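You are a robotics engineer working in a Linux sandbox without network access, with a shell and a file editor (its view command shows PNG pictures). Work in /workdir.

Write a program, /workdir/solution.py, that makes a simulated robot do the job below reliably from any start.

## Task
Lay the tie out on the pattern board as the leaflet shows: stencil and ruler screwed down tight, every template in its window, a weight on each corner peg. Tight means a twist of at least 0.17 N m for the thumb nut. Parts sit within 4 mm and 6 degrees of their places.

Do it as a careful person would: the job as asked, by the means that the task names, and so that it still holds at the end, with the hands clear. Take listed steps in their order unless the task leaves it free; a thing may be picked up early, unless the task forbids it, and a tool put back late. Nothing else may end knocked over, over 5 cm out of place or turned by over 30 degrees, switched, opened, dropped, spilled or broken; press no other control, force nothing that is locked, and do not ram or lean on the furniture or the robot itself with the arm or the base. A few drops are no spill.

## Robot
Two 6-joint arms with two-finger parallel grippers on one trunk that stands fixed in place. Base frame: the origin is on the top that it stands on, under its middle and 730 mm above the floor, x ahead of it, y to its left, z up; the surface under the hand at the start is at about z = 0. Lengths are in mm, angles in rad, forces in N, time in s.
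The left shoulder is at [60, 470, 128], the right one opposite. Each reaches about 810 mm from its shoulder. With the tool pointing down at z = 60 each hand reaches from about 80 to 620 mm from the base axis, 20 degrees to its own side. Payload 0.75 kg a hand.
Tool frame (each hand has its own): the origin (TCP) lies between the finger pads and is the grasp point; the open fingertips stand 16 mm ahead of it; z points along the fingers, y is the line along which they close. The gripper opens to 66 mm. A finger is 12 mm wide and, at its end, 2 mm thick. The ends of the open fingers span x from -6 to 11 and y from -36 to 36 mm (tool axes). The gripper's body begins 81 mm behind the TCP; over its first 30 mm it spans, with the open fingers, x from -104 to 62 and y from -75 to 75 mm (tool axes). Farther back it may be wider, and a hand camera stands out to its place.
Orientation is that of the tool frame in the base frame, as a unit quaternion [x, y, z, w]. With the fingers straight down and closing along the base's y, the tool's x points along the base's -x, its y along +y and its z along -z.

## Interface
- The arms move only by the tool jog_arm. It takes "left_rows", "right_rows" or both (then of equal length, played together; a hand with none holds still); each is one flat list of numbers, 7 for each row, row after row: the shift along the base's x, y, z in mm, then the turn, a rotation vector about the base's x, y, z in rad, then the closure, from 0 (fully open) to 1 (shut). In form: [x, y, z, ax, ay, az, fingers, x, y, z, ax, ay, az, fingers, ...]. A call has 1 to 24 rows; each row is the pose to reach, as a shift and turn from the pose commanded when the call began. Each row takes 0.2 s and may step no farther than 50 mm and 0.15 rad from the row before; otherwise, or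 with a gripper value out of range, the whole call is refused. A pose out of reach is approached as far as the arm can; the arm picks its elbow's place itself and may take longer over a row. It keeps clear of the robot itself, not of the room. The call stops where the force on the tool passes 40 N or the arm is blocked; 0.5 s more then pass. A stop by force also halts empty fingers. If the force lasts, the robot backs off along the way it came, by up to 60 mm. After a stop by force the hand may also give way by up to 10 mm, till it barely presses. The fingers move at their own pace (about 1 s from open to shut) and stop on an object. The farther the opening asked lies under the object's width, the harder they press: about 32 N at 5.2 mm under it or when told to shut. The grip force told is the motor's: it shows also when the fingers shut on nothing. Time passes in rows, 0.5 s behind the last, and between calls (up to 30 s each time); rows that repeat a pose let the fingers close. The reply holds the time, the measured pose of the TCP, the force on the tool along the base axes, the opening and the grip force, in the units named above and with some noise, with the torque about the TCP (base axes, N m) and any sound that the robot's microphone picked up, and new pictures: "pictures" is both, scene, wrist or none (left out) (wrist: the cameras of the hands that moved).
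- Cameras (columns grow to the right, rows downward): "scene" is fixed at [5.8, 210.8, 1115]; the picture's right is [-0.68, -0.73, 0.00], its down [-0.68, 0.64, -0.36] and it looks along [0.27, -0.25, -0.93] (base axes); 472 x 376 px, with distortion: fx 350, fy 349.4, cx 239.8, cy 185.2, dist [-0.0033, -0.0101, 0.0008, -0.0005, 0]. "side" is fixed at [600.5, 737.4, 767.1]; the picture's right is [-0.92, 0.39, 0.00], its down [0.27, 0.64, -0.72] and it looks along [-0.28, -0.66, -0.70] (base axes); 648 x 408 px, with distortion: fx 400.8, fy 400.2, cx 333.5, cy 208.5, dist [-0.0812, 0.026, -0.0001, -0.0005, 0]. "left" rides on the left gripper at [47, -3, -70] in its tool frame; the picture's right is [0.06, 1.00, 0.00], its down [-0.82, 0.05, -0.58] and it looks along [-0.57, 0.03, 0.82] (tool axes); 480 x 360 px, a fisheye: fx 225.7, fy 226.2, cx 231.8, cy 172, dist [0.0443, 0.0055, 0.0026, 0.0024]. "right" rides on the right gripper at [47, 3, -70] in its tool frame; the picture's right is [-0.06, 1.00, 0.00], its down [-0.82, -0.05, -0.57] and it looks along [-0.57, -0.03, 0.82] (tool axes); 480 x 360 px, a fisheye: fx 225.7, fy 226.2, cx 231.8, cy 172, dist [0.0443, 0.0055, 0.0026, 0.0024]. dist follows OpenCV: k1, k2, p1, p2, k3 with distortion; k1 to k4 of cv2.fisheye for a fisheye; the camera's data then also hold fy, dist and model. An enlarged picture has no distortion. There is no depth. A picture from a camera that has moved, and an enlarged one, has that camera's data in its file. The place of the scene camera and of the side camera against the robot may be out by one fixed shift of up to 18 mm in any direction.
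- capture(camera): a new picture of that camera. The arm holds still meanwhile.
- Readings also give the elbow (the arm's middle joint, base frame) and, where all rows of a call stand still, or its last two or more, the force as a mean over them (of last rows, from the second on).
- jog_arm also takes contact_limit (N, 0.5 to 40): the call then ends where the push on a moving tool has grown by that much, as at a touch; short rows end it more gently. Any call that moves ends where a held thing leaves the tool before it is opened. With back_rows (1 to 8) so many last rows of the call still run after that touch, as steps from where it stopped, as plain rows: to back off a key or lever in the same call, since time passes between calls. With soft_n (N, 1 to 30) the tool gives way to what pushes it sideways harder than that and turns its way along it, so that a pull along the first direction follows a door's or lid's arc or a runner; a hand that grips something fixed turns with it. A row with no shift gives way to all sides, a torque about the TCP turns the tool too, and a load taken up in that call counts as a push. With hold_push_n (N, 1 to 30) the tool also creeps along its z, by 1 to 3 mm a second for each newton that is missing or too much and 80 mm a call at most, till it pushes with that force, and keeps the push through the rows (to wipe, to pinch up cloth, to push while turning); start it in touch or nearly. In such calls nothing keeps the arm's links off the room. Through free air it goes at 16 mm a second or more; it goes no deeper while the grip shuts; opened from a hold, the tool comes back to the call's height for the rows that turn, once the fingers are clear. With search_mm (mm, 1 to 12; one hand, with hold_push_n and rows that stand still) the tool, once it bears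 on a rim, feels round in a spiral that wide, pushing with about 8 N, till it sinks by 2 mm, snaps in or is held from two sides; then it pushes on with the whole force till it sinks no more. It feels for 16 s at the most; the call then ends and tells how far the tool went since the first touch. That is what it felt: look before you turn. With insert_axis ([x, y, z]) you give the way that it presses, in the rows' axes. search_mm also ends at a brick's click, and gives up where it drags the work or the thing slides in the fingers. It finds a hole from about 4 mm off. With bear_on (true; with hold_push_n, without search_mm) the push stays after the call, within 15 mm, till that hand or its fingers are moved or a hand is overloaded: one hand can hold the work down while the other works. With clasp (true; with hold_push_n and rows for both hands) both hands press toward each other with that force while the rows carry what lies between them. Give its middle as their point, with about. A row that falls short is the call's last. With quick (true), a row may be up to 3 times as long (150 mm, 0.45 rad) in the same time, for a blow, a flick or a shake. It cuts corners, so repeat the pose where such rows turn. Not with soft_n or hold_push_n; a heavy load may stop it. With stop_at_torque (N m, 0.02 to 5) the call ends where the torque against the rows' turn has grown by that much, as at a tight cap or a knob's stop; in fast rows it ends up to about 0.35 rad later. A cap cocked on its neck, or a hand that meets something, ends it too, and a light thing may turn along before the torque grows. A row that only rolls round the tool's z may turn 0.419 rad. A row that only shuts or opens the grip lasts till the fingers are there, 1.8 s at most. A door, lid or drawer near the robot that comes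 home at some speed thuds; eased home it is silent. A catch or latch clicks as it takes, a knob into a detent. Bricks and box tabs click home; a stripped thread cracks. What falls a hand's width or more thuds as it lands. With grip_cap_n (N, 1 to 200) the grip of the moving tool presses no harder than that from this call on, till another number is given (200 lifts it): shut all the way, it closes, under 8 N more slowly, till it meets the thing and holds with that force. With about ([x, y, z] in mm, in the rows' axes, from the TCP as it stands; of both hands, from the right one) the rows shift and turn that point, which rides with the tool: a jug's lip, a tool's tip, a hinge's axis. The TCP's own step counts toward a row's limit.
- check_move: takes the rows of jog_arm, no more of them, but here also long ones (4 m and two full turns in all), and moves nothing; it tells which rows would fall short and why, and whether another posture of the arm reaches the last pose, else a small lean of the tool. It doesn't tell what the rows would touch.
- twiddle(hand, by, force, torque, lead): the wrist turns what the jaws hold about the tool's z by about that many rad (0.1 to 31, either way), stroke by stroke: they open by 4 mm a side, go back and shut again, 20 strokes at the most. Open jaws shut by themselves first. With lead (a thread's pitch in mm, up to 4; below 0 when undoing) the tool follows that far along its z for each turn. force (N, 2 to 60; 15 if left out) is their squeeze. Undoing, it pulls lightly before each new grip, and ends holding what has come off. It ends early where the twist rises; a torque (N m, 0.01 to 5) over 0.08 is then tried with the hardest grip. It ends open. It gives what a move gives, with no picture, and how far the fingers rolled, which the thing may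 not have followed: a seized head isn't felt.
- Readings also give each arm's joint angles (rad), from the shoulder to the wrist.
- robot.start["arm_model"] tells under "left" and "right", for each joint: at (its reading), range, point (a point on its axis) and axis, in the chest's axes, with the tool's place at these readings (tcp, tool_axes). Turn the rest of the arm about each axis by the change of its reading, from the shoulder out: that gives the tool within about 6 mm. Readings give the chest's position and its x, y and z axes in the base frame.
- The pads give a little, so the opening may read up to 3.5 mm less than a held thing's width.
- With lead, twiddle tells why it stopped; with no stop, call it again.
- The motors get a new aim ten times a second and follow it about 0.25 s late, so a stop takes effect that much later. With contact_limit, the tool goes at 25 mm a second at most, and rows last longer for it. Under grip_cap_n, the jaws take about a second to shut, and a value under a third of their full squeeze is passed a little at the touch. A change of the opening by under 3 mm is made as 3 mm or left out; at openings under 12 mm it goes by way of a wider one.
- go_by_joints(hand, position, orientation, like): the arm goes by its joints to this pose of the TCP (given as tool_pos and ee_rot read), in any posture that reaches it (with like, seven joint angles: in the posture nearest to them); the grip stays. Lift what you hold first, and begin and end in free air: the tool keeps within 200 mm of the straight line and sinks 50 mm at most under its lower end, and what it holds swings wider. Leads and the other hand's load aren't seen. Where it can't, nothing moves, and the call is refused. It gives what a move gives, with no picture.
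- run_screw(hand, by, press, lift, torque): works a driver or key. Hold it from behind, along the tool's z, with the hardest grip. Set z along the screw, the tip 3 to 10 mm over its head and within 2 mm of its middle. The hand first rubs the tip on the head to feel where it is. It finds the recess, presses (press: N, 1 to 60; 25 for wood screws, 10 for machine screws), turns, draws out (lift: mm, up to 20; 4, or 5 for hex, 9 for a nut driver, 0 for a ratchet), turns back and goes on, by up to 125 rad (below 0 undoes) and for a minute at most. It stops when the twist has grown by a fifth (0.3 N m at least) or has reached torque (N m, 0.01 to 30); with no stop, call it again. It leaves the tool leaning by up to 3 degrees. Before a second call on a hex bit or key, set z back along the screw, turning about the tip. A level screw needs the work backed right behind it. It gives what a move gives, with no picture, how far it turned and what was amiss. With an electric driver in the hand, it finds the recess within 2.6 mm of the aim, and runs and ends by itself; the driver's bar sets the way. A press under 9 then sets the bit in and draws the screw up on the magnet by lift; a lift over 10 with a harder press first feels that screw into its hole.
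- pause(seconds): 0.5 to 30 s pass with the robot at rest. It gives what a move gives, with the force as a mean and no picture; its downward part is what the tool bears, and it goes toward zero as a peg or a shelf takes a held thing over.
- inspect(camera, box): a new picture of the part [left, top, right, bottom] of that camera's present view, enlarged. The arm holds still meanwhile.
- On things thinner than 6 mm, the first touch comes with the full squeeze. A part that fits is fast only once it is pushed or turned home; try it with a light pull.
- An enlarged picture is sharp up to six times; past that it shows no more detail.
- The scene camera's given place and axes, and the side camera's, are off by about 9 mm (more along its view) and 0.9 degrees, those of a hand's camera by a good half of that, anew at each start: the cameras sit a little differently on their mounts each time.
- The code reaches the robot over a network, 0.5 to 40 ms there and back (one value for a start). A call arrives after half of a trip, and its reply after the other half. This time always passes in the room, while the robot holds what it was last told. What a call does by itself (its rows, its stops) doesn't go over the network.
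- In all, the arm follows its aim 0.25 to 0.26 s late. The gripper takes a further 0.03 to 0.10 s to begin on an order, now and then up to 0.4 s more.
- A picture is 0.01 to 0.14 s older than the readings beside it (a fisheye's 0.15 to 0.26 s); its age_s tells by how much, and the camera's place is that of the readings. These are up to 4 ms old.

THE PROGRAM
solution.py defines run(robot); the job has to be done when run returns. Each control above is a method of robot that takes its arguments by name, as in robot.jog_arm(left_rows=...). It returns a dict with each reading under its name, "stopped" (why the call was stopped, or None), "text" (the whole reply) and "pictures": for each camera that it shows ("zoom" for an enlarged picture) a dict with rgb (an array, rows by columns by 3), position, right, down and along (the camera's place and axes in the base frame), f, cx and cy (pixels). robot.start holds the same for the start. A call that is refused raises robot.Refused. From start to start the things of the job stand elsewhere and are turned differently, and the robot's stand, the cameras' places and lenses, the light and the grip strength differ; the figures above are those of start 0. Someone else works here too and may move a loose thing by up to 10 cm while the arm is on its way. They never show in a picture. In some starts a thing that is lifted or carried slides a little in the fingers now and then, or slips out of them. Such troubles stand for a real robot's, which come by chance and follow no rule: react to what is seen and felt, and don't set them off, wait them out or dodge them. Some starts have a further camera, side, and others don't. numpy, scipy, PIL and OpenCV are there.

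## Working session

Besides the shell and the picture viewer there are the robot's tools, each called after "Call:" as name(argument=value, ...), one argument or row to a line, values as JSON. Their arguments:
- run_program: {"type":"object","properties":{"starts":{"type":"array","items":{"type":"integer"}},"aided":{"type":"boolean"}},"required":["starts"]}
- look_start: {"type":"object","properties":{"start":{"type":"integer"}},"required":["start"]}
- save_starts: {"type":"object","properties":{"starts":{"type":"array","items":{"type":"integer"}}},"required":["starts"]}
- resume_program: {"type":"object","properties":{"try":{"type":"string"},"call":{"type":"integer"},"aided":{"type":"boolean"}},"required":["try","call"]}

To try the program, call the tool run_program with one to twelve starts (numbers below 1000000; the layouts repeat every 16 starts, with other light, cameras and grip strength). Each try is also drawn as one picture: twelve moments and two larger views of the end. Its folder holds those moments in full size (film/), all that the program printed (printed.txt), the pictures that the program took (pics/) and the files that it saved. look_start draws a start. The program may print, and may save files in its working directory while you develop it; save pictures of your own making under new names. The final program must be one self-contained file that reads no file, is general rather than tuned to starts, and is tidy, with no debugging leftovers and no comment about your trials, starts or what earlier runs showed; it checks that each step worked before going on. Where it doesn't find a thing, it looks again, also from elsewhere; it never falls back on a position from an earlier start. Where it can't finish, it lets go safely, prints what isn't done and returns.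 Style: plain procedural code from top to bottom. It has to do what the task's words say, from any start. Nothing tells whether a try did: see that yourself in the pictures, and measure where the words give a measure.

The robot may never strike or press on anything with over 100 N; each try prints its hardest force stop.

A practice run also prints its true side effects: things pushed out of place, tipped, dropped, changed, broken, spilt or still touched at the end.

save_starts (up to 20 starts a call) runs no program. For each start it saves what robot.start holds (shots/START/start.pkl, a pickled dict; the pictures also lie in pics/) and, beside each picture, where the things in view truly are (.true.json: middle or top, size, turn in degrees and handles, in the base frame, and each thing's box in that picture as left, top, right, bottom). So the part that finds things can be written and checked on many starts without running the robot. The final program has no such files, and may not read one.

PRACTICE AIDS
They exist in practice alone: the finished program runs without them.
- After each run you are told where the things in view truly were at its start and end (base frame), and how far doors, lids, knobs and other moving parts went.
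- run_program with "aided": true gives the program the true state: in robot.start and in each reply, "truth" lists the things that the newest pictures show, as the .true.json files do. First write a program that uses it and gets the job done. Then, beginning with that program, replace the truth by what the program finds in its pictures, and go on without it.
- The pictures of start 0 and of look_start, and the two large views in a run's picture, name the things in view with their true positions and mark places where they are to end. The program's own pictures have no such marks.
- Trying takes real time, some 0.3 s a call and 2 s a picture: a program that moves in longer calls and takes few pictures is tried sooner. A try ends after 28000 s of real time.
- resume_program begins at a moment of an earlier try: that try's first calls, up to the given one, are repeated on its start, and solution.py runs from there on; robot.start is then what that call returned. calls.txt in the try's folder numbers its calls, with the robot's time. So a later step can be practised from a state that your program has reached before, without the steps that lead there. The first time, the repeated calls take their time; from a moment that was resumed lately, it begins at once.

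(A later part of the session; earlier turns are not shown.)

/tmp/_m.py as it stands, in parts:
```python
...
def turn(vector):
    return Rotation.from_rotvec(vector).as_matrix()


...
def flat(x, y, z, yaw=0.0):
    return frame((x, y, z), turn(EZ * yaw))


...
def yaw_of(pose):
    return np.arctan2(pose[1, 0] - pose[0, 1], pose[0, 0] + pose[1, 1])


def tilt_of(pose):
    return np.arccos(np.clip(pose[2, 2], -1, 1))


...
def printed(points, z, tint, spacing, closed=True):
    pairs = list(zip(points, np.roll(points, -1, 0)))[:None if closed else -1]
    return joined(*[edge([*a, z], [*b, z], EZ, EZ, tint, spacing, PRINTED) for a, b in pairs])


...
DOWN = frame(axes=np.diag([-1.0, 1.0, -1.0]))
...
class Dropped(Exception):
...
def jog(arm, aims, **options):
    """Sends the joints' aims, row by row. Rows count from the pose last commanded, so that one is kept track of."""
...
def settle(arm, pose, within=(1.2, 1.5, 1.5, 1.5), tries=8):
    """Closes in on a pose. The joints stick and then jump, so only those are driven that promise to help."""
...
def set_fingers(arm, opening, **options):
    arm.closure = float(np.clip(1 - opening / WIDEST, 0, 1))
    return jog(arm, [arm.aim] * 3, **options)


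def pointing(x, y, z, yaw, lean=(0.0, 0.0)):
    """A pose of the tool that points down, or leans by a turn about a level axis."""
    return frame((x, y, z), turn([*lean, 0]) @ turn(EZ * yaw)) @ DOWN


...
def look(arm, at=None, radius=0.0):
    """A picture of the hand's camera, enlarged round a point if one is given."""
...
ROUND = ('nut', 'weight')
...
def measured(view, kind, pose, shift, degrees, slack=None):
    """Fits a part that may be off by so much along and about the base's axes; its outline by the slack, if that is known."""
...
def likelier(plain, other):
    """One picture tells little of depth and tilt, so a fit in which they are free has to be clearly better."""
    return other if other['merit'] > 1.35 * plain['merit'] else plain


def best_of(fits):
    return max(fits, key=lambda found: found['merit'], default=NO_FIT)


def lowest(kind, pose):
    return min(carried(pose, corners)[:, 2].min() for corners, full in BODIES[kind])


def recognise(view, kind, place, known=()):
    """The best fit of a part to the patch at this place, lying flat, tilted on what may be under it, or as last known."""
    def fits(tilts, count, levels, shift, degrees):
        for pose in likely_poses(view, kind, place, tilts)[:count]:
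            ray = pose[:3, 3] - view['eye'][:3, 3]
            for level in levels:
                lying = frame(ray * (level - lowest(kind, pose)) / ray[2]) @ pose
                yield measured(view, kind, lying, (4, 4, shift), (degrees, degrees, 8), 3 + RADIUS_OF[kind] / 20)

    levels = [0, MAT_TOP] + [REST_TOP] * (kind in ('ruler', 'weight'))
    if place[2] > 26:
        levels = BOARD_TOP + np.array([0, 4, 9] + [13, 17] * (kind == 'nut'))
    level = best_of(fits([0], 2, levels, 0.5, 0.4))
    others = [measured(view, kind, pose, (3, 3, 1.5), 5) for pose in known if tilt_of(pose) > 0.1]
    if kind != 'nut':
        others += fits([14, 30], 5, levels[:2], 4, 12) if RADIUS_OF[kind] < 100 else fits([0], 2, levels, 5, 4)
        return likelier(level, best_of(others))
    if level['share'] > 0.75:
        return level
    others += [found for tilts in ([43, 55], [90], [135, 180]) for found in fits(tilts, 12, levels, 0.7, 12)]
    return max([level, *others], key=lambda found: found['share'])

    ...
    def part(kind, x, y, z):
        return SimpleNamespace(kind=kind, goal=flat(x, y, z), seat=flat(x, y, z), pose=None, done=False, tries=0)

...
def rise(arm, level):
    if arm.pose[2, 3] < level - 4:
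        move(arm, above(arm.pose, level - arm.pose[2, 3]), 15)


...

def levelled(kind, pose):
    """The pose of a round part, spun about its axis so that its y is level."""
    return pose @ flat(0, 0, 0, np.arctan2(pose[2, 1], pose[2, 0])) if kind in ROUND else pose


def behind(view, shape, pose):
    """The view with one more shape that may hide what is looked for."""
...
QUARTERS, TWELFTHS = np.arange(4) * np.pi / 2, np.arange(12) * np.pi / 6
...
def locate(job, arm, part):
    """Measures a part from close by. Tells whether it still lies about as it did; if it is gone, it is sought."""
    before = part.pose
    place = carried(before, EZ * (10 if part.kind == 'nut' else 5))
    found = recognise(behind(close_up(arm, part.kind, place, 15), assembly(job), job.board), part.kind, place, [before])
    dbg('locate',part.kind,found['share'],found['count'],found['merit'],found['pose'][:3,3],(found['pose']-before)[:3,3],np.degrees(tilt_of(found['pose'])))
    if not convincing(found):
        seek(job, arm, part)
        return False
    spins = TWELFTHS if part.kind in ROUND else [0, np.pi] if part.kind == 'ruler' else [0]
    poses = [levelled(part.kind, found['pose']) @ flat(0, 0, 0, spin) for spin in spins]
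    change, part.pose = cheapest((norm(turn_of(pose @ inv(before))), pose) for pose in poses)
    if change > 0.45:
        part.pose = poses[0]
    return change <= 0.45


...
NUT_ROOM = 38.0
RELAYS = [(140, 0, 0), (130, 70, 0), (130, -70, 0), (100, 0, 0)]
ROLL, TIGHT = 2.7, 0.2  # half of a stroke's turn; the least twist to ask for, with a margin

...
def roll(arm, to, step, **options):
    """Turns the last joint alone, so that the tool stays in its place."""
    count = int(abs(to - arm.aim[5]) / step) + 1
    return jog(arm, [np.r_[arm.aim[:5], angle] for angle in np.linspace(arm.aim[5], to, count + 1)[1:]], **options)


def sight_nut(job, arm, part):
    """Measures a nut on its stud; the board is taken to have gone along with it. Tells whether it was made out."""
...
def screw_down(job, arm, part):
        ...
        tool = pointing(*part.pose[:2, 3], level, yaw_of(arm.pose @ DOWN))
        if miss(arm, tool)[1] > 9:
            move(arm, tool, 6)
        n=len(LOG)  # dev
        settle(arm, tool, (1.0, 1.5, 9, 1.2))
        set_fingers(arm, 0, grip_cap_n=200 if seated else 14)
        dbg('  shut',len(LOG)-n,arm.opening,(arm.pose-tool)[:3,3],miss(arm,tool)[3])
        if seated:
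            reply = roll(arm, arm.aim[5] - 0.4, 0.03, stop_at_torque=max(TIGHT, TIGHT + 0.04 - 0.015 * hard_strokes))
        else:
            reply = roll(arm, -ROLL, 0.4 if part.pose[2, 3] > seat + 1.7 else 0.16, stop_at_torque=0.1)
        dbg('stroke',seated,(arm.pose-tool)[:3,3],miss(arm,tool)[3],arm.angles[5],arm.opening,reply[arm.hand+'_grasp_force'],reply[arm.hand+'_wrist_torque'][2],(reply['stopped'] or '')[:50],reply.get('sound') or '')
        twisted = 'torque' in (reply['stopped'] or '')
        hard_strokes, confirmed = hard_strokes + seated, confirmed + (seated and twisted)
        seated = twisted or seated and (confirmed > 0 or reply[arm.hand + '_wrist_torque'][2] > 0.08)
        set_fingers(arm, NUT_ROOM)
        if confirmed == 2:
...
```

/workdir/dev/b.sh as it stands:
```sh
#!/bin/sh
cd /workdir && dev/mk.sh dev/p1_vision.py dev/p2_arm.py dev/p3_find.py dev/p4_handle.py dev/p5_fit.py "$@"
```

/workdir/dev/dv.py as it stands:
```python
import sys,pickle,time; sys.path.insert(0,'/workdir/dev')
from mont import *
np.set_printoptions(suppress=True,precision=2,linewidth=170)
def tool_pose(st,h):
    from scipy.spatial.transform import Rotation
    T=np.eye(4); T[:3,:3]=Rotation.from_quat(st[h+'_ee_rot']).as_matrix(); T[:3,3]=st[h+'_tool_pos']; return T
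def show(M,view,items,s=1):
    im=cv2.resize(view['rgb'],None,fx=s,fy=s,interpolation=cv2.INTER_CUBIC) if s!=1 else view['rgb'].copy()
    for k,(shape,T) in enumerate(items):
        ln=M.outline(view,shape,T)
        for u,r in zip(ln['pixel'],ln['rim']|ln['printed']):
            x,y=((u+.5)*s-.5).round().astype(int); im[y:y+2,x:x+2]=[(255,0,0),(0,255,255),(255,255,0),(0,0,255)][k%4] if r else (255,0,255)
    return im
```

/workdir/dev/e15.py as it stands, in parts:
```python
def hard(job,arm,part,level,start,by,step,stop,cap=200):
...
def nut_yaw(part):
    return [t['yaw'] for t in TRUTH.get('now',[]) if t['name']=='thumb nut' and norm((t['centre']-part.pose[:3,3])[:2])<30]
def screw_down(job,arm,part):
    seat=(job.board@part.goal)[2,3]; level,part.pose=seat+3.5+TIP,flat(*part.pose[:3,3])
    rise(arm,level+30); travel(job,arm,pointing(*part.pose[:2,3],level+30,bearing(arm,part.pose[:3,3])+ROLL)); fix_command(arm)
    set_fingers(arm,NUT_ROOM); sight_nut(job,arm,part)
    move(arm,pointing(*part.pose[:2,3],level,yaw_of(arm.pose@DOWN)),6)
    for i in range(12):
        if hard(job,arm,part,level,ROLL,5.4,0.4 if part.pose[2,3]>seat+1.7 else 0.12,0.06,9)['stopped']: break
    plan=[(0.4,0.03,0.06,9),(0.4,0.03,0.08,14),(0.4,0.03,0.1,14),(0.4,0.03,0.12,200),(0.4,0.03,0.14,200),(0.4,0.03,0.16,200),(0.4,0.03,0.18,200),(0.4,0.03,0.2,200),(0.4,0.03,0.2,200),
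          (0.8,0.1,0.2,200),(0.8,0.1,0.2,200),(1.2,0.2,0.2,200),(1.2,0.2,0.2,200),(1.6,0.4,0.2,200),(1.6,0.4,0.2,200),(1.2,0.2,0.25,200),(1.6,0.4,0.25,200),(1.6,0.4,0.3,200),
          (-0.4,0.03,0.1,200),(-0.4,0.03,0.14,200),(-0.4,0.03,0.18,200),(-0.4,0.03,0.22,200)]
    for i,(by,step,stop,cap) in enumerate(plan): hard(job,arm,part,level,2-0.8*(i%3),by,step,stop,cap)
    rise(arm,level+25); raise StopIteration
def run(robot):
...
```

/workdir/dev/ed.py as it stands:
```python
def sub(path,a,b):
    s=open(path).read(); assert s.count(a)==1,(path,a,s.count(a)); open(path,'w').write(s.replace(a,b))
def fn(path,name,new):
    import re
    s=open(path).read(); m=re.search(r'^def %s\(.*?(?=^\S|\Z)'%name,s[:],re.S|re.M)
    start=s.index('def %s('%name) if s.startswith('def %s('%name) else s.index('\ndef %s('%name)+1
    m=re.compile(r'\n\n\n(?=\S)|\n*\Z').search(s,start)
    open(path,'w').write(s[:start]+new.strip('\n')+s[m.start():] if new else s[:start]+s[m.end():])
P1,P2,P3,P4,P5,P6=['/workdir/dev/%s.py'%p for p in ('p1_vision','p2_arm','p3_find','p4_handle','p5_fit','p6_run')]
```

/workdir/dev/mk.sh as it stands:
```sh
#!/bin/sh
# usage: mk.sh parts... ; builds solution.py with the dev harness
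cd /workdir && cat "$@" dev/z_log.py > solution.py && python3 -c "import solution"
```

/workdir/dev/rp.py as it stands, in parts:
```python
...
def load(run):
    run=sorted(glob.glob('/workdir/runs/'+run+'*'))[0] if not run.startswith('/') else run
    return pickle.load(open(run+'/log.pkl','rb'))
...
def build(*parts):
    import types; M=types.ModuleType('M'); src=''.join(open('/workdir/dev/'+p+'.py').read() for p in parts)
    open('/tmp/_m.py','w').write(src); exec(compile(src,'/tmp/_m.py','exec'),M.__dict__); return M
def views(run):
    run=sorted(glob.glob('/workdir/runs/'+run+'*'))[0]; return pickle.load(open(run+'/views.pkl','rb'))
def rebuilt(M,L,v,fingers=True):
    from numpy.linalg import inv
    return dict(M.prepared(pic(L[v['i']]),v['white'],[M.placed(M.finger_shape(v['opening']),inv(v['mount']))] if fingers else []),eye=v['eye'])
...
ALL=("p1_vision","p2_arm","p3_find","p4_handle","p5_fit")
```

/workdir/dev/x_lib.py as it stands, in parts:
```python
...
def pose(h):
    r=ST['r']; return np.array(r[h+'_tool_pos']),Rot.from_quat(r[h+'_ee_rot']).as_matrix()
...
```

Call:
resume_program(
  try="025_start4",
  call=300,
  aided=true,
)

```text
start 4: the program ran to its end; ended at 781 s after 276 calls; force stops 0; side effects: none; picture: runs/026_start4/film.png
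truly, at the start (base frame, mm): pattern board middle [395.0, -10.0, 28.0], turned -90.0 degrees; tie stencil middle [385.0, 374.0, 21.0], turned 90.0 degrees; guide ruler middle [230.0, -10.0, 20.0], turned -90.0 degrees; knot template middle [405.0, -357.0, 21.0], turned 32.0 degrees; upper blade template middle [504.0, -268.0, 21.0], turned -78.0 degrees; middle blade template middle [310.0, -408.0, 21.0], turned -80.0 degrees; lower blade template middle [310.0, -260.0, 21.0], turned -100.0 degrees; tip template middle [407.0, -444.0, 21.0], turned -105.0 degrees; collar template middle [524.0, -335.0, 19.0], turned 21.0 degrees; collar template middle [391.0, -265.0, 21.0], turned -75.0 degrees; pattern weight middle [228.0, 175.0, 20.0], turned -90.0 degrees; pattern weight middle [228.0, -195.0, 20.0], turned -90.0 degrees; pattern weight middle [228.0, -285.0, 20.0], turned -90.0 degrees; pattern weight middle [228.0, -375.0, 20.0], turned -90.0 degrees; thumb nut middle [81.0, 293.0, 8.0], turned 171.0 degrees; thumb nut middle [261.0, 390.0, 17.0], turned 60.0 degrees
truly, at the end (base frame, mm): pattern board middle [405.0, -17.0, 28.0], turned -92.0 degrees; tie stencil middle [406.0, -16.0, 37.0], turned -92.0 degrees; guide ruler middle [343.0, -15.0, 31.0], turned -92.0 degrees; knot template middle [405.0, -357.0, 21.0], turned 32.0 degrees; upper blade template middle [504.0, -268.0, 21.0], turned -78.0 degrees; middle blade template middle [310.0, -408.0, 21.0], turned -80.0 degrees; lower blade template middle [310.0, -260.0, 21.0], turned -100.0 degrees; tip template middle [407.0, -444.0, 21.0], turned -105.0 degrees; collar template middle [526.0, -335.0, 18.0], turned 19.0 degrees; collar template middle [391.0, -265.0, 21.0], turned -75.0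 degrees; pattern weight middle [228.0, 175.0, 20.0], turned -90.0 degrees; pattern weight middle [228.0, -195.0, 20.0], turned -90.0 degrees; pattern weight middle [228.0, -285.0, 20.0], turned -90.0 degrees; pattern weight middle [228.0, -375.0, 20.0], turned -90.0 degrees; thumb nut middle [81.0, 293.0, 8.0], turned 171.0 degrees; thumb nut middle [345.0, 80.0, 41.0], turned 18.0 degrees
9 lag 0.316 T -0.06 F 21.0 yaw [23.0] [23.0] 
  [131] STOPPED stopped in row 6 (left hand): the torque grew by the amount asked; the commanded pose is now the measured one
X cap 200 by 0.4 step 0.03 stop 0.18 -> row 6  rolled 0.13 lag 0.275 T -0.08 F 21.1 yaw [23.0] [23.0] 
X cap 200 by 0.4 step 0.03 stop 0.2 ->  rolled 0.39 lag 0.022 T 0.18 F 21.2 yaw [23.0] [22.0] 
X cap 200 by 0.4 step 0.03 stop 0.2 ->  rolled 0.40 lag 0.007 T 0.17 F 21.4 yaw [22.0] [22.0] 
X cap 200 by 0.8 step 0.1 stop 0.2 ->  rolled 0.78 lag 0.014 T 0.21 F 21.0 yaw [22.0] [21.0] 
  [160] STOPPED stopped in row 8 (left hand): the torque grew by the amount asked; the commanded pose is now the measured one
X cap 200 by 0.8 step 0.1 stop 0.2 -> row 8  rolled 0.56 lag 0.242 T -0.14 F 21.0 yaw [21.0] [20.0] 
  [166] STOPPED stopped in row 6 (left hand): the torque grew by the amount asked; the commanded pose is now the measured one
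X cap 200 by 1.2 step 0.2 stop 0.2 -> row 6  rolled 0.62 lag 0.603 T -0.21 F 20.8 yaw [20.0] [19.0] 
  [178] STOPPED stopped in row 7 (left hand): the held thing left the tool; the commanded pose is now the measured one
X cap 200 by 1.2 step 0.2 stop 0.2 -> row 7  rolled 1.19 lag 0.013 T 0.04 F 14.6 yaw [19.0] [18.0] 
  [186] STOPPED stopped in row 5 (left hand): the torque grew by the amount asked; the commanded pose is now the measured one
X cap 200 by 1.6 step 0.4 stop 0.2 -> row 5  rolled 0.55 lag 1.045 T -0.19 F 21.1 yaw [18.0] [18.0] 
X cap 200 by 1.6 step 0.4 stop 0.2 ->  rolled 1.59 lag 0.015 T 0.16 F 21.3 yaw [18.0] [17.0] 
X cap 200 by 1.2 step 0.2 stop 0.25 ->  rolled 1.17 lag 0.023 T 0.23 F 21.2 yaw [17.0] [16.0] 
X cap 200 by 1.6 step 0.4 stop 0.25 ->  rolled 1.58 lag 0.021 T 0.15 F 20.8 yaw [16.0] [16.0] 
X cap 200 by 1.6 step 0.4 stop 0.3 ->  rolled 1.59 lag 0.009 T 0.08 F 20.7 yaw [16.0] [15.0] 
  [237] STOPPED stopped in row 13 (left hand): the torque grew by the amount asked; the commanded pose is now the measured one
X cap 200 by -0.4 step 0.03 stop 0.1 -> row 13 rolled -0.34 lag -0.067 T 0.11 F 21.1 yaw [15.0] [16.0] 
  [248] STOPPED stopped in row 10 (left hand): the torque grew by the amount asked; the commanded pose is now the measured one
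X cap 200 by -0.4 step 0.03 stop 0.14 -> row 10 rolled -0.25 lag -0.142 T 0.18 F 20.9 yaw [16.0] [16.0] 
X cap 200 by -0.4 step 0.03 stop 0.18 ->  rolled -0.39 lag -0.010 T -0.23 F 21.5 yaw [16.0] [17.0] 
X cap 200 by -0.4 step 0.03 stop 0.22 ->  rolled -0.38 lag -0.022 T -0.19 F 21.2 yaw [17.0] [18.0]
```

```bash
cd /workdir; grep "^X" runs/026_start4/printed.txt; ls runs | tail -3
```

```text
X cap 9 by 5.4 step 0.4 stop 0.06 ->  rolled 5.39 lag 0.013 T 0.09 F 7.4 yaw [25.0] [77.0] 
X cap 9 by 5.4 step 0.4 stop 0.06 ->  rolled 5.39 lag 0.016 T 0.08 F 7.2 yaw [77.0] [129.0] 
X cap 9 by 5.4 step 0.4 stop 0.06 ->  rolled 5.39 lag 0.013 T 0.09 F 8.0 yaw [129.0] [-177.0] 
X cap 9 by 5.4 step 0.4 stop 0.06 ->  rolled 5.38 lag 0.017 T 0.11 F 7.9 yaw [-177.0] [-125.0] 
X cap 9 by 5.4 step 0.4 stop 0.06 ->  rolled 5.39 lag 0.010 T 0.04 F 7.7 yaw [-125.0] [-72.0] 
X cap 9 by 5.4 step 0.4 stop 0.06 ->  rolled 5.38 lag 0.018 T 0.11 F 8.5 yaw [-72.0] [-18.0] 
X cap 9 by 5.4 step 0.4 stop 0.06 ->  rolled 5.38 lag 0.019 T 0.14 F 8.6 yaw [-18.0] [36.0] 
X cap 9 by 5.4 step 0.12 stop 0.06 -> row 3  rolled 0.23 lag 5.174 T -0.13 F 8.3 yaw [36.0] [31.0] 
X cap 9 by 0.4 step 0.03 stop 0.06 ->  rolled 0.39 lag 0.024 T 0.11 F 8.1 yaw [31.0] [31.0] 
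X cap 14 by 0.4 step 0.03 stop 0.08 -> row 3  rolled 0.03 lag 0.385 T -0.14 F 12.4 yaw [31.0] [28.0] 
X cap 14 by 0.4 step 0.03 stop 0.1 -> row 14 rolled 0.37 lag 0.049 T 0.0 F 12.7 yaw [28.0] [28.0] 
X cap 200 by 0.4 step 0.03 stop 0.12 -> row 4  rolled 0.04 lag 0.354 T -0.18 F 21.0 yaw [28.0] [26.0] 
X cap 200 by 0.4 step 0.03 stop 0.14 ->  rolled 0.39 lag 0.019 T 0.19 F 21.1 yaw [26.0] [23.0] 
X cap 200 by 0.4 step 0.03 stop 0.16 -> row 4  rolled 0.09 lag 0.316 T -0.06 F 21.0 yaw [23.0] [23.0] 
X cap 200 by 0.4 step 0.03 stop 0.18 -> row 6  rolled 0.13 lag 0.275 T -0.08 F 21.1 yaw [23.0] [23.0] 
X cap 200 by 0.4 step 0.03 stop 0.2 ->  rolled 0.39 lag 0.022 T 0.18 F 21.2 yaw [23.0] [22.0] 
X cap 200 by 0.4 step 0.03 stop 0.2 ->  rolled 0.40 lag 0.007 T 0.17 F 21.4 yaw [22.0] [22.0] 
X cap 200 by 0.8 step 0.1 stop 0.2 ->  rolled 0.78 lag 0.014 T 0.21 F 21.0 yaw [22.0] [21.0] 
X cap 200 by 0.8 step 0.1 stop 0.2 -> row 8  rolled 0.56 lag 0.242 T -0.14 F 21.0 yaw [21.0] [20.0] 
X cap 200 by 1.2 step 0.2 stop 0.2 -> row 6  rolled 0.62 lag 0.603 T -0.21 F 20.8 yaw [20.0] [19.0] 
X cap 200 by 1.2 step 0.2 stop 0.2 -> row 7  rolled 1.19 lag 0.013 T 0.04 F 14.6 yaw [19.0] [18.0] 
X cap 200 by 1.6 step 0.4 stop 0.2 -> row 5  rolled 0.55 lag 1.045 T -0.19 F 21.1 yaw [18.0] [18.0] 
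X cap 200 by 1.6 step 0.4 stop 0.2 ->  rolled 1.59 lag 0.015 T 0.16 F 21.3 yaw [18.0] [17.0] 
X cap 200 by 1.2 step 0.2 stop 0.25 ->  rolled 1.17 lag 0.023 T 0.23 F 21.2 yaw [17.0] [16.0] 
X cap 200 by 1.6 step 0.4 stop 0.25 ->  rolled 1.58 lag 0.021 T 0.15 F 20.8 yaw [16.0] [16.0] 
X cap 200 by 1.6 step 0.4 stop 0.3 ->  rolled 1.59 lag 0.009 T 0.08 F 20.7 yaw [16.0] [15.0] 
X cap 200 by -0.4 step 0.03 stop 0.1 -> row 13 rolled -0.34 lag -0.067 T 0.11 F 21.1 yaw [15.0] [16.0] 
X cap 200 by -0.4 step 0.03 stop 0.14 -> row 10 rolled -0.25 lag -0.142 T 0.18 F 20.9 yaw [16.0] [16.0] 
X cap 200 by -0.4 step 0.03 stop 0.18 ->  rolled -0.39 lag -0.010 T -0.23 F 21.5 yaw [16.0] [17.0] 
X cap 200 by -0.4 step 0.03 stop 0.22 ->  rolled -0.38 lag -0.022 T -0.19 F 21.2 yaw [17.0] [18.0] 
025_start8
025_start9
026_start4
```

```bash
cd /workdir; python3 - <<'E'
s=open('dev/e15.py').read()
a=s.index("    plan=[");b=s.index("    rise(arm,level+25)")
new='''    def undo(grip=True):
        roll(arm,0,0.4); sight_nut(job,arm,part); y0=nut_yaw(part)
        settle(arm,pointing(*part.pose[:2,3],level,yaw_of(arm.pose@DOWN)),(1.0,1.5,9,1.2))
        if grip: set_fingers(arm,0,grip_cap_n=200)
        T=[];A=[];a0=arm.angles[5]
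        for k in range(22):
            r=jog(arm,[arm.aim+np.eye(6)[5]*0.012]); T.append(int(round(100*r[arm.hand+'_wrist_torque'][2]))); A.append(int(1000*(arm.angles[5]-a0)))
        set_fingers(arm,NUT_ROOM); look(arm); print('X undo',grip,y0,nut_yaw(part),T,A)
    undo(False)
    for n,cap in ((1,22),(8,22),(2,200),(20,22)):
        for i in range(n): hard(job,arm,part,level,2-0.8*(i%3),0.7 if i==0 else 0.4,0.03,0,cap)
        undo()
'''
open('dev/e16.py','w').write(s[:a]+new+s[b:]+"RESTORE='025_start1/cp_p2'\n")
E
dev/b.sh dev/e16.py
```

```text
(no output)
```

Call:
resume_program(
  try="025_start1",
  call=197,
  aided=true,
)

```text
start 1: the program ran to its end; ended at 844 s after 459 calls; force stops 0; side effects: none; picture: runs/027_start1/film.png
truly, at the start (base frame, mm): pattern board middle [395.0, -10.0, 28.0], turned -90.0 degrees; tie stencil middle [409.0, 354.0, 21.0], turned -15.0 degrees; guide ruler middle [230.0, -10.0, 20.0], turned -90.0 degrees; knot template middle [396.0, -434.0, 21.0], turned -3.0 degrees; upper blade template middle [520.0, -265.0, 20.0], turned 155.0 degrees; middle blade template middle [314.0, -434.0, 21.0], turned 2.0 degrees; lower blade template middle [310.0, -260.0, 21.0], turned -100.0 degrees; tip template middle [470.0, -434.0, 21.0], turned 161.0 degrees; collar template middle [501.0, -349.0, 21.0], turned 5.0 degrees; collar template middle [394.0, -300.0, 21.0], turned -126.0 degrees; pattern weight middle [228.0, 175.0, 20.0], turned -90.0 degrees; pattern weight middle [228.0, -195.0, 20.0], turned -90.0 degrees; pattern weight middle [228.0, -285.0, 20.0], turned -90.0 degrees; pattern weight middle [228.0, -375.0, 20.0], turned -90.0 degrees; thumb nut middle [103.0, 110.0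, 8.0], turned 139.0 degrees; thumb nut middle [237.0, 376.0, 17.0], turned -104.0 degrees
truly, at the end (base frame, mm): pattern board middle [394.0, -8.0, 28.0], turned -90.0 degrees; tie stencil middle [394.0, -7.0, 37.0], turned -90.0 degrees; guide ruler middle [331.0, -8.0, 31.0], turned 90.0 degrees; knot template middle [396.0, -434.0, 21.0], turned -3.0 degrees; upper blade template middle [522.0, -265.0, 19.0], turned 157.0 degrees; middle blade template middle [314.0, -434.0, 21.0], turned 2.0 degrees; lower blade template middle [310.0, -260.0, 21.0], turned -100.0 degrees; tip template middle [470.0, -433.0, 21.0], turned 161.0 degrees; collar template middle [501.0, -349.0, 21.0], turned 5.0 degrees; collar template middle [394.0, -299.0, 21.0], turned -126.0 degrees; pattern weight middle [228.0, 175.0, 20.0], turned -90.0 degrees; pattern weight middle [228.0, -195.0, 20.0], turned -90.0 degrees; pattern weight middle [228.0, -285.0, 20.0], turned -90.0 degrees; pattern weight middle [228.0, -375.0, 20.0], turned -90.0 degrees; thumb nut middle [330.0, 87.0, 41.0], turned 61.0 degrees; thumb nut middle [237.0, 376.0, 17.0], turned -104.0 degrees
45]
X cap 200 by 0.7 step 0.03 stop 0 ->  rolled 0.67 lag 0.025 T 0.31 F 33.0 yaw [78.0] [59.0] 
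X cap 200 by 0.4 step 0.03 stop 0 ->  rolled 0.37 lag 0.024 T 0.29 F 33.5 yaw [59.0] [58.0] 
X undo True [58.0] [61.0] [-16, -24, -25, -23, -19, -21, -24, -19, -24, -19, -19, -22, -19, -20, -25, -21, -22, -25, -28, -27, -17, -29] [3, 6, 21, 34, 47, 54, 68, 82, 98, 104, 119, 127, 143, 156, 169, 173, 184, 195, 212, 225, 231, 251]
X cap 22 by 0.7 step 0.03 stop 0 ->  rolled 0.68 lag 0.013 T 0.25 F 18.3 yaw [61.0] [61.0] 
X cap 22 by 0.4 step 0.03 stop 0 ->  rolled 0.38 lag 0.015 T 0.22 F 18.1 yaw [61.0] [60.0] 
X cap 22 by 0.4 step 0.03 stop 0 ->  rolled 0.39 lag 0.015 T 0.17 F 19.3 yaw [60.0] [60.0] 
X cap 22 by 0.4 step 0.03 stop 0 ->  rolled 0.39 lag 0.008 T 0.17 F 18.5 yaw [60.0] [60.0] 
X cap 22 by 0.4 step 0.03 stop 0 ->  rolled 0.39 lag 0.013 T 0.16 F 19.1 yaw [60.0] [60.0] 
X cap 22 by 0.4 step 0.03 stop 0 ->  rolled 0.38 lag 0.018 T 0.18 F 18.6 yaw [60.0] [60.0] 
X cap 22 by 0.4 step 0.03 stop 0 ->  rolled 0.38 lag 0.013 T 0.24 F 18.3 yaw [60.0] [59.0] 
X cap 22 by 0.4 step 0.03 stop 0 ->  rolled 0.39 lag 0.012 T 0.15 F 18.6 yaw [59.0] [59.0] 
X cap 22 by 0.4 step 0.03 stop 0 ->  rolled 0.39 lag 0.016 T 0.2 F 18.1 yaw [59.0] [59.0] 
X cap 22 by 0.4 step 0.03 stop 0 ->  rolled 0.38 lag 0.011 T 0.19 F 18.9 yaw [59.0] [59.0] 
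X cap 22 by 0.4 step 0.03 stop 0 ->  rolled 0.39 lag 0.011 T 0.16 F 18.6 yaw [59.0] [58.0] 
X cap 22 by 0.4 step 0.03 stop 0 ->  rolled 0.38 lag 0.017 T 0.18 F 18.4 yaw [58.0] [58.0] 
X cap 22 by 0.4 step 0.03 stop 0 ->  rolled 0.38 lag 0.016 T 0.22 F 17.8 yaw [58.0] [58.0] 
X cap 22 by 0.4 step 0.03 stop 0 ->  rolled 0.39 lag 0.010 T 0.18 F 18.4 yaw [58.0] [58.0] 
X cap 22 by 0.4 step 0.03 stop 0 ->  rolled 0.38 lag 0.020 T 0.18 F 18.4 yaw [58.0] [57.0] 
X cap 22 by 0.4 step 0.03 stop 0 ->  rolled 0.38 lag 0.009 T 0.24 F 18.1 yaw [57.0] [57.0] 
X cap 22 by 0.4 step 0.03 stop 0 ->  rolled 0.39 lag 0.010 T 0.2 F 18.1 yaw [57.0] [57.0] 
X cap 22 by 0.4 step 0.03 stop 0 ->  rolled 0.39 lag 0.019 T 0.19 F 18.3 yaw [57.0] [57.0] 
X cap 22 by 0.4 step 0.03 stop 0 ->  rolled 0.39 lag 0.010 T 0.22 F 17.8 yaw [57.0] [57.0] 
X cap 22 by 0.4 step 0.03 stop 0 ->  rolled 0.39 lag 0.014 T 0.23 F 17.9 yaw [57.0] [56.0] 
X undo True [56.0] [61.0] [-7, -20, -22, -24, -18, -24, -15, -19, -16, -13, -21, -19, -22, -22, -27, -28, -28, -27, -28, -32, -32, -28] [0, 2, 10, 24, 38, 47, 68, 79, 91, 96, 117, 127, 140, 153, 163, 171, 180, 192, 203, 218, 228, 241]
```

```bash
cd /workdir; grep "^X" runs/027_start1/printed.txt | cut -c1-260
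```

```text
X cap 9 by 5.4 step 0.4 stop 0.06 ->  rolled 5.39 lag 0.008 T 0.08 F 8.6 yaw [127.0] [-177.0] 
X cap 9 by 5.4 step 0.4 stop 0.06 ->  rolled 5.39 lag 0.013 T 0.08 F 8.9 yaw [-177.0] [-126.0] 
X cap 9 by 5.4 step 0.4 stop 0.06 ->  rolled 5.39 lag 0.015 T 0.08 F 8.9 yaw [-126.0] [-72.0] 
X cap 9 by 5.4 step 0.4 stop 0.06 ->  rolled 5.39 lag 0.014 T 0.1 F 7.7 yaw [-72.0] [-17.0] 
X cap 9 by 5.4 step 0.4 stop 0.06 ->  rolled 5.39 lag 0.016 T 0.05 F 8.1 yaw [-17.0] [35.0] 
X cap 9 by 5.4 step 0.4 stop 0.06 ->  rolled 5.38 lag 0.017 T 0.1 F 8.1 yaw [35.0] [92.0] 
X cap 9 by 5.4 step 0.4 stop 0.06 ->  rolled 5.38 lag 0.019 T 0.1 F 8.2 yaw [92.0] [143.0] 
X cap 9 by 5.4 step 0.12 stop 0.06 -> row 14 rolled 1.41 lag 3.986 T -0.13 F 7.8 yaw [143.0] [77.0] 
X undo False [77.0] [77.0] [-2, 0, -7, -4, -5, -5, -5, -7, -1, -5, -4, -3, -3, -5, -4, -1, -4, -7, 0, -5, -7, -3] [0, 8, 18, 32, 39, 58, 72, 83, 90, 106, 118, 128, 146, 148, 157, 177, 188, 197, 215, 226, 234, 252]
X cap 22 by 0.7 step 0.03 stop 0 ->  rolled 0.69 lag 0.012 T 0.17 F 20.0 yaw [77.0] [65.0] 
X undo True [65.0] [79.0] [1, -25, -25, -22, -18, -18, -17, -19, -19, -17, -16, -13, -14, -14, -15, -14, -19, -9, -11, -13, -14, -10] [0, 0, 11, 31, 41, 51, 63, 68, 78, 91, 103, 124, 134, 153, 161, 163, 179, 200, 213, 220, 233, 249]
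X cap 22 by 0.7 step 0.03 stop 0 ->  rolled 0.68 lag 0.005 T 0.09 F 19.2 yaw [79.0] [66.0] 
X cap 22 by 0.4 step 0.03 stop 0 ->  rolled 0.38 lag 0.019 T 0.19 F 18.7 yaw [66.0] [65.0] 
X cap 22 by 0.4 step 0.03 stop 0 ->  rolled 0.40 lag 0.011 T 0.1 F 18.8 yaw [65.0] [65.0] 
X cap 22 by 0.4 step 0.03 stop 0 ->  rolled 0.39 lag 0.003 T 0.13 F 18.8 yaw [65.0] [65.0] 
X cap 22 by 0.4 step 0.03 stop 0 ->  rolled 0.38 lag 0.015 T 0.16 F 18.3 yaw [65.0] [65.0] 
X cap 22 by 0.4 step 0.03 stop 0 ->  rolled 0.39 lag 0.013 T 0.2 F 18.8 yaw [65.0] [64.0] 
X cap 22 by 0.4 step 0.03 stop 0 ->  rolled 0.38 lag 0.013 T 0.17 F 18.0 yaw [64.0] [64.0] 
X cap 22 by 0.4 step 0.03 stop 0 ->  rolled 0.40 lag 0.014 T 0.15 F 17.1 yaw [64.0] [64.0] 
X undo True [64.0] [78.0] [-8, -21, -27, -25, -26, -19, -25, -18, -23, -18, -17, -14, -17, -19, -18, -19, -13, -11, -12, -14, -13, -14] [0, 2, 13, 23, 40, 50, 62, 73, 87, 101, 114, 130, 138, 152, 156, 165, 179, 191, 213, 217, 236, 245]
X cap 200 by 0.7 step 0.03 stop 0 ->  rolled 0.67 lag 0.025 T 0.31 F 33.0 yaw [78.0] [59.0] 
X cap 200 by 0.4 step 0.03 stop 0 ->  rolled 0.37 lag 0.024 T 0.29 F 33.5 yaw [59.0] [58.0] 
X undo True [58.0] [61.0] [-16, -24, -25, -23, -19, -21, -24, -19, -24, -19, -19, -22, -19, -20, -25, -21, -22, -25, -28, -27, -17, -29] [3, 6, 21, 34, 47, 54, 68, 82, 98, 104, 119, 127, 143, 156, 169, 173, 184, 195, 212, 225, 231, 251]
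X cap 22 by 0.7 step 0.03 stop 0 ->  rolled 0.68 lag 0.013 T 0.25 F 18.3 yaw [61.0] [61.0] 
X cap 22 by 0.4 step 0.03 stop 0 ->  rolled 0.38 lag 0.015 T 0.22 F 18.1 yaw [61.0] [60.0] 
X cap 22 by 0.4 step 0.03 stop 0 ->  rolled 0.39 lag 0.015 T 0.17 F 19.3 yaw [60.0] [60.0] 
X cap 22 by 0.4 step 0.03 stop 0 ->  rolled 0.39 lag 0.008 T 0.17 F 18.5 yaw [60.0] [60.0] 
X cap 22 by 0.4 step 0.03 stop 0 ->  rolled 0.39 lag 0.013 T 0.16 F 19.1 yaw [60.0] [60.0] 
X cap 22 by 0.4 step 0.03 stop 0 ->  rolled 0.38 lag 0.018 T 0.18 F 18.6 yaw [60.0] [60.0] 
X cap 22 by 0.4 step 0.03 stop 0 ->  rolled 0.38 lag 0.013 T 0.24 F 18.3 yaw [60.0] [59.0] 
X cap 22 by 0.4 step 0.03 stop 0 ->  rolled 0.39 lag 0.012 T 0.15 F 18.6 yaw [59.0] [59.0] 
X cap 22 by 0.4 step 0.03 stop 0 ->  rolled 0.39 lag 0.016 T 0.2 F 18.1 yaw [59.0] [59.0] 
X cap 22 by 0.4 step 0.03 stop 0 ->  rolled 0.38 lag 0.011 T 0.19 F 18.9 yaw [59.0] [59.0] 
X cap 22 by 0.4 step 0.03 stop 0 ->  rolled 0.39 lag 0.011 T 0.16 F 18.6 yaw [59.0] [58.0] 
X cap 22 by 0.4 step 0.03 stop 0 ->  rolled 0.38 lag 0.017 T 0.18 F 18.4 yaw [58.0] [58.0] 
X cap 22 by 0.4 step 0.03 stop 0 ->  rolled 0.38 lag 0.016 T 0.22 F 17.8 yaw [58.0] [58.0] 
X cap 22 by 0.4 step 0.03 stop 0 ->  rolled 0.39 lag 0.010 T 0.18 F 18.4 yaw [58.0] [58.0] 
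X cap 22 by 0.4 step 0.03 stop 0 ->  rolled 0.38 lag 0.020 T 0.18 F 18.4 yaw [58.0] [57.0] 
X cap 22 by 0.4 step 0.03 stop 0 ->  rolled 0.38 lag 0.009 T 0.24 F 18.1 yaw [57.0] [57.0] 
X cap 22 by 0.4 step 0.03 stop 0 ->  rolled 0.39 lag 0.010 T 0.2 F 18.1 yaw [57.0] [57.0] 
X cap 22 by 0.4 step 0.03 stop 0 ->  rolled 0.39 lag 0.019 T 0.19 F 18.3 yaw [57.0] [57.0] 
X cap 22 by 0.4 step 0.03 stop 0 ->  rolled 0.39 lag 0.010 T 0.22 F 17.8 yaw [57.0] [57.0] 
X cap 22 by 0.4 step 0.03 stop 0 ->  rolled 0.39 lag 0.014 T 0.23 F 17.9 yaw [57.0] [56.0] 
X undo True [56.0] [61.0] [-7, -20, -22, -24, -18, -24, -15, -19, -16, -13, -21, -19, -22, -22, -27, -28, -28, -27, -28, -32, -32, -28] [0, 2, 10, 24, 38, 47, 68, 79, 91, 96, 117, 127, 140, 153, 163, 171, 180, 192, 203, 218, 228, 241]
```

```bash
cd /workdir
for f in p1_vision p2_arm p3_find p4_handle p5_fit p6_run; do cp dev/$f.py dev/old5_$f.py; done; cat dev/ed.py; cd dev; python3 - <<'E'
from ed import *
sub(P3,"""    level = best_of(fits([0], 2, levels, 0.5, 0.4))
""","""    level = slid(view, kind, best_of(fits([0], 2, levels, 0.5, 0.4)), 0.5, 0.4)
""")
sub(P3,"""        return likelier(level, best_of(others))
""","""        return likelier(level, slid(view, kind, best_of(others), 2, 2))
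""")
sub(P3,"""def lowest(kind, pose):""","""def slid(view, kind, found, shift, degrees):
    \"\"\"The ruler looks alike all along, and one end may be out of view, so its fit is tried anew along its length.\"\"\"
    if kind != 'ruler' or found['share'] > 0.9:
        return found
    return best_of(measured(view, kind, found['pose'] @ flat(0, y, 0), (3, 3, shift), (degrees, degrees, 2), 4)
                   for y in range(-90, 91, 6))


def lowest(kind, pose):""")
fn(P4,'levelled','''def levelled(kind, pose):
    """The pose of a round part, spun about its axis so that its y is level; the ruler's, so that it needs no half turn."""
    if kind == 'ruler':
        return pose @ flat(0, 0, 0, np.pi * (pose[0, 0] < 0))
    return pose @ flat(0, 0, 0, np.arctan2(pose[2, 1], pose[2, 0])) if kind in ROUND else pose
''')
sub(P4,"""    spins = TWELFTHS if part.kind in ROUND else [0, np.pi] if part.kind == 'ruler' else [0]
    poses = [levelled(part.kind, found['pose']) @ flat(0, 0, 0, spin) for spin in spins]
""","""    poses = [levelled(part.kind, found['pose']) @ flat(0, 0, 0, spin) for spin in (TWELFTHS if part.kind in ROUND else [0])]
""")
sub(P5,"ROLL, TIGHT = 2.7, 0.2  # half of a stroke's turn; the least twist to ask for, with a margin","ROLL, TIGHT = 2.7, 0.18  # half of a stroke's turn; the least twist to ask for, in N m")
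sub(P5,"max(TIGHT, TIGHT + 0.04 - 0.015 * hard_strokes)","max(TIGHT, 0.24 - 0.012 * hard_strokes)")
E
cat > t72.py <<'E'
from rp import *
from numpy.linalg import inv,norm
import re
M=build(*ALL)
for s in range(1,13):
    run='/workdir/runs/025_start%d'%s; L=load(run); V={v['i']:v for v in pickle.load(open(run+'/views.pkl','rb'))}
    for line in open(run+'/printed.txt'):
        m=re.match(r'\[(\d+)\] (spot|locate) ruler (.*)',line)
        if not m: continue
        i=int(m[1]); vec=[np.array(x.split(),float) for x in re.findall(r'\[([^\]]*)\]',m[3])]
        place=vec[0] if m[2]=='spot' else vec[0]-vec[1]+[0,0,5]
        k=max(k for k in V if k<=i and L[k]['name']=='capture'); w=rebuilt(M,L,V[k]); t0=time.time()
        f=M.recognise(w,'ruler',place)
        t=[t for t in L[k]['r']['truth'] if 'ruler' in t['name']]
        print(s,i,m[2],'%.2f %.2f'%(f['share'],f['merit']),np.round(f['pose'][:3,3]),'tilt %.0f'%np.degrees(M.tilt_of(f['pose'])),t and (t[0]['centre'],t[0]['tilt']),'%.1fs'%(time.time()-t0))
E
python3 t72.py
```

```text
def sub(path,a,b):
    s=open(path).read(); assert s.count(a)==1,(path,a,s.count(a)); open(path,'w').write(s.replace(a,b))
def fn(path,name,new):
    import re
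    s=open(path).read(); m=re.search(r'^def %s\(.*?(?=^\S|\Z)'%name,s[:],re.S|re.M)
    start=s.index('def %s('%name) if s.startswith('def %s('%name) else s.index('\ndef %s('%name)+1
    m=re.compile(r'\n\n\n(?=\S)|\n*\Z').search(s,start)
    open(path,'w').write(s[:start]+new.strip('\n')+s[m.start():] if new else s[:start]+s[m.end():])
P1,P2,P3,P4,P5,P6=['/workdir/dev/%s.py'%p for p in ('p1_vision','p2_arm','p3_find','p4_handle','p5_fit','p6_run')]
1 97 spot 0.52 0.34 [223. -12.   9.] tilt 0 ([230.0, -10.0, 20.0], 0) 0.8s
1 162 locate 0.95 0.85 [224. -10.  17.] tilt 0 ([230.0, -10.0, 20.0], 0) 0.4s
2 96 spot 0.71 0.46 [229. -10.  10.] tilt 0 ([230.0, -10.0, 20.0], 0) 0.8s
2 161 locate 0.94 0.83 [230.  -8.  17.] tilt 0 ([230.0, -10.0, 20.0], 0) 0.4s
3 96 spot 0.53 0.33 [231. -24.   9.] tilt 0 ([229.0, -25.0, 20.0], 0) 0.7s
3 161 locate 0.93 0.86 [230. -19.  17.] tilt 0 ([229.0, -25.0, 20.0], 0) 1.0s
3 299 locate 0.95 0.85 [232. -20.  17.] tilt 0 ([230.0, -22.0, 20.0], 0) 0.4s
4 97 spot 0.89 0.62 [229. -11.  10.] tilt 0 ([230.0, -10.0, 20.0], 0) 0.7s
4 172 locate 0.94 0.77 [228.  -9.  17.] tilt 0 ([230.0, -10.0, 20.0], 0) 1.0s
4 274 spot 0.85 0.46 [332. -81.  35.] tilt 0 ([331.0, -81.0, 46.0], 7) 0.6s
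4 277 locate 0.93 0.78 [329. -81.  43.] tilt 7 ([331.0, -81.0, 46.0], 7) 0.9s
5 96 spot 0.62 0.40 [225.  -6.  10.] tilt 0 ([225.0, -3.0, 20.0], 0) 0.8s
5 163 locate 0.95 0.83 [226.  -1.  17.] tilt 0 ([225.0, -3.0, 20.0], 0) 0.4s
6 96 spot 0.76 0.48 [233. -10.  10.] tilt 0 ([230.0, -10.0, 20.0], 0) 0.8s
6 167 locate 0.94 0.85 [232.  -7.  17.] tilt 0 ([230.0, -10.0, 20.0], 0) 1.0s
6 289 locate 0.96 0.84 [232.  -8.  17.] tilt 0 ([230.0, -8.0, 20.0], 0) 0.3s
7 96 spot 0.79 0.48 [229.  35.  10.] tilt 1 ([230.0, 40.0, 20.0], 0) 0.8s
7 166 locate 0.95 0.84 [230.  37.  17.] tilt 0 ([230.0, 40.0, 20.0], 0) 0.4s
8 97 spot 0.63 0.38 [239. -16.   9.] tilt 0 ([238.0, -11.0, 20.0], 0) 0.7s
8 192 locate 0.94 0.82 [239. -12.  17.] tilt 0 ([238.0, -11.0, 20.0], 0) 0.4s
9 96 spot 0.75 0.50 [232.   8.  10.] tilt 0 ([233.0, 11.0, 20.0], 0) 0.7s
9 168 locate 0.94 0.84 [233.  12.  17.] tilt 0 ([233.0, 11.0, 20.0], 0) 1.0s
9 224 spot 0.82 0.52 [333.  68.  35.] tilt 0 ([336.0, 65.0, 44.0], 6) 0.6s
9 228 locate 0.91 0.65 [336.  21.  37.] tilt 3 ([336.0, 65.0, 44.0], 6) 0.7s
9 335 spot 0.91 0.58 [334. -31.  34.] tilt 0 ([336.0, -33.0, 44.0], 6) 0.4s
9 340 locate 0.94 0.83 [335. -33.  41.] tilt 6 ([336.0, -33.0, 44.0], 6) 0.7s
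10 96 spot 0.52 0.36 [237.  -6.  17.] tilt 0 ([230.0, -11.0, 20.0], 0) 0.8s
10 165 locate 0.94 0.83 [236.  -8.  18.] tilt 0 ([230.0, -11.0, 20.0], 0) 0.4s
11 96 spot 0.36 0.31 [231.  -6.  17.] tilt 0 ([233.0, -8.0, 20.0], 0) 0.7s
11 107 spot 0.22 0.18 [230.  -4.  17.] tilt 0 ([233.0, -8.0, 20.0], 0) 0.9s
11 116 spot 0.73 0.37 [230.  -1.   1.] tilt 0 ([233.0, -8.0, 20.0], 0) 0.8s
11 160 locate 0.94 0.85 [231.  -9.  17.] tilt 0 ([233.0, -8.0, 20.0], 0) 0.4s
12 96 spot 0.86 0.55 [233.  -0.  10.] tilt 0 ([237.0, 0.0, 20.0], 0) 0.8s
12 161 locate 0.94 0.85 [233.   2.  17.] tilt 0 ([237.0, 0.0, 20.0], 0) 0.4s
```

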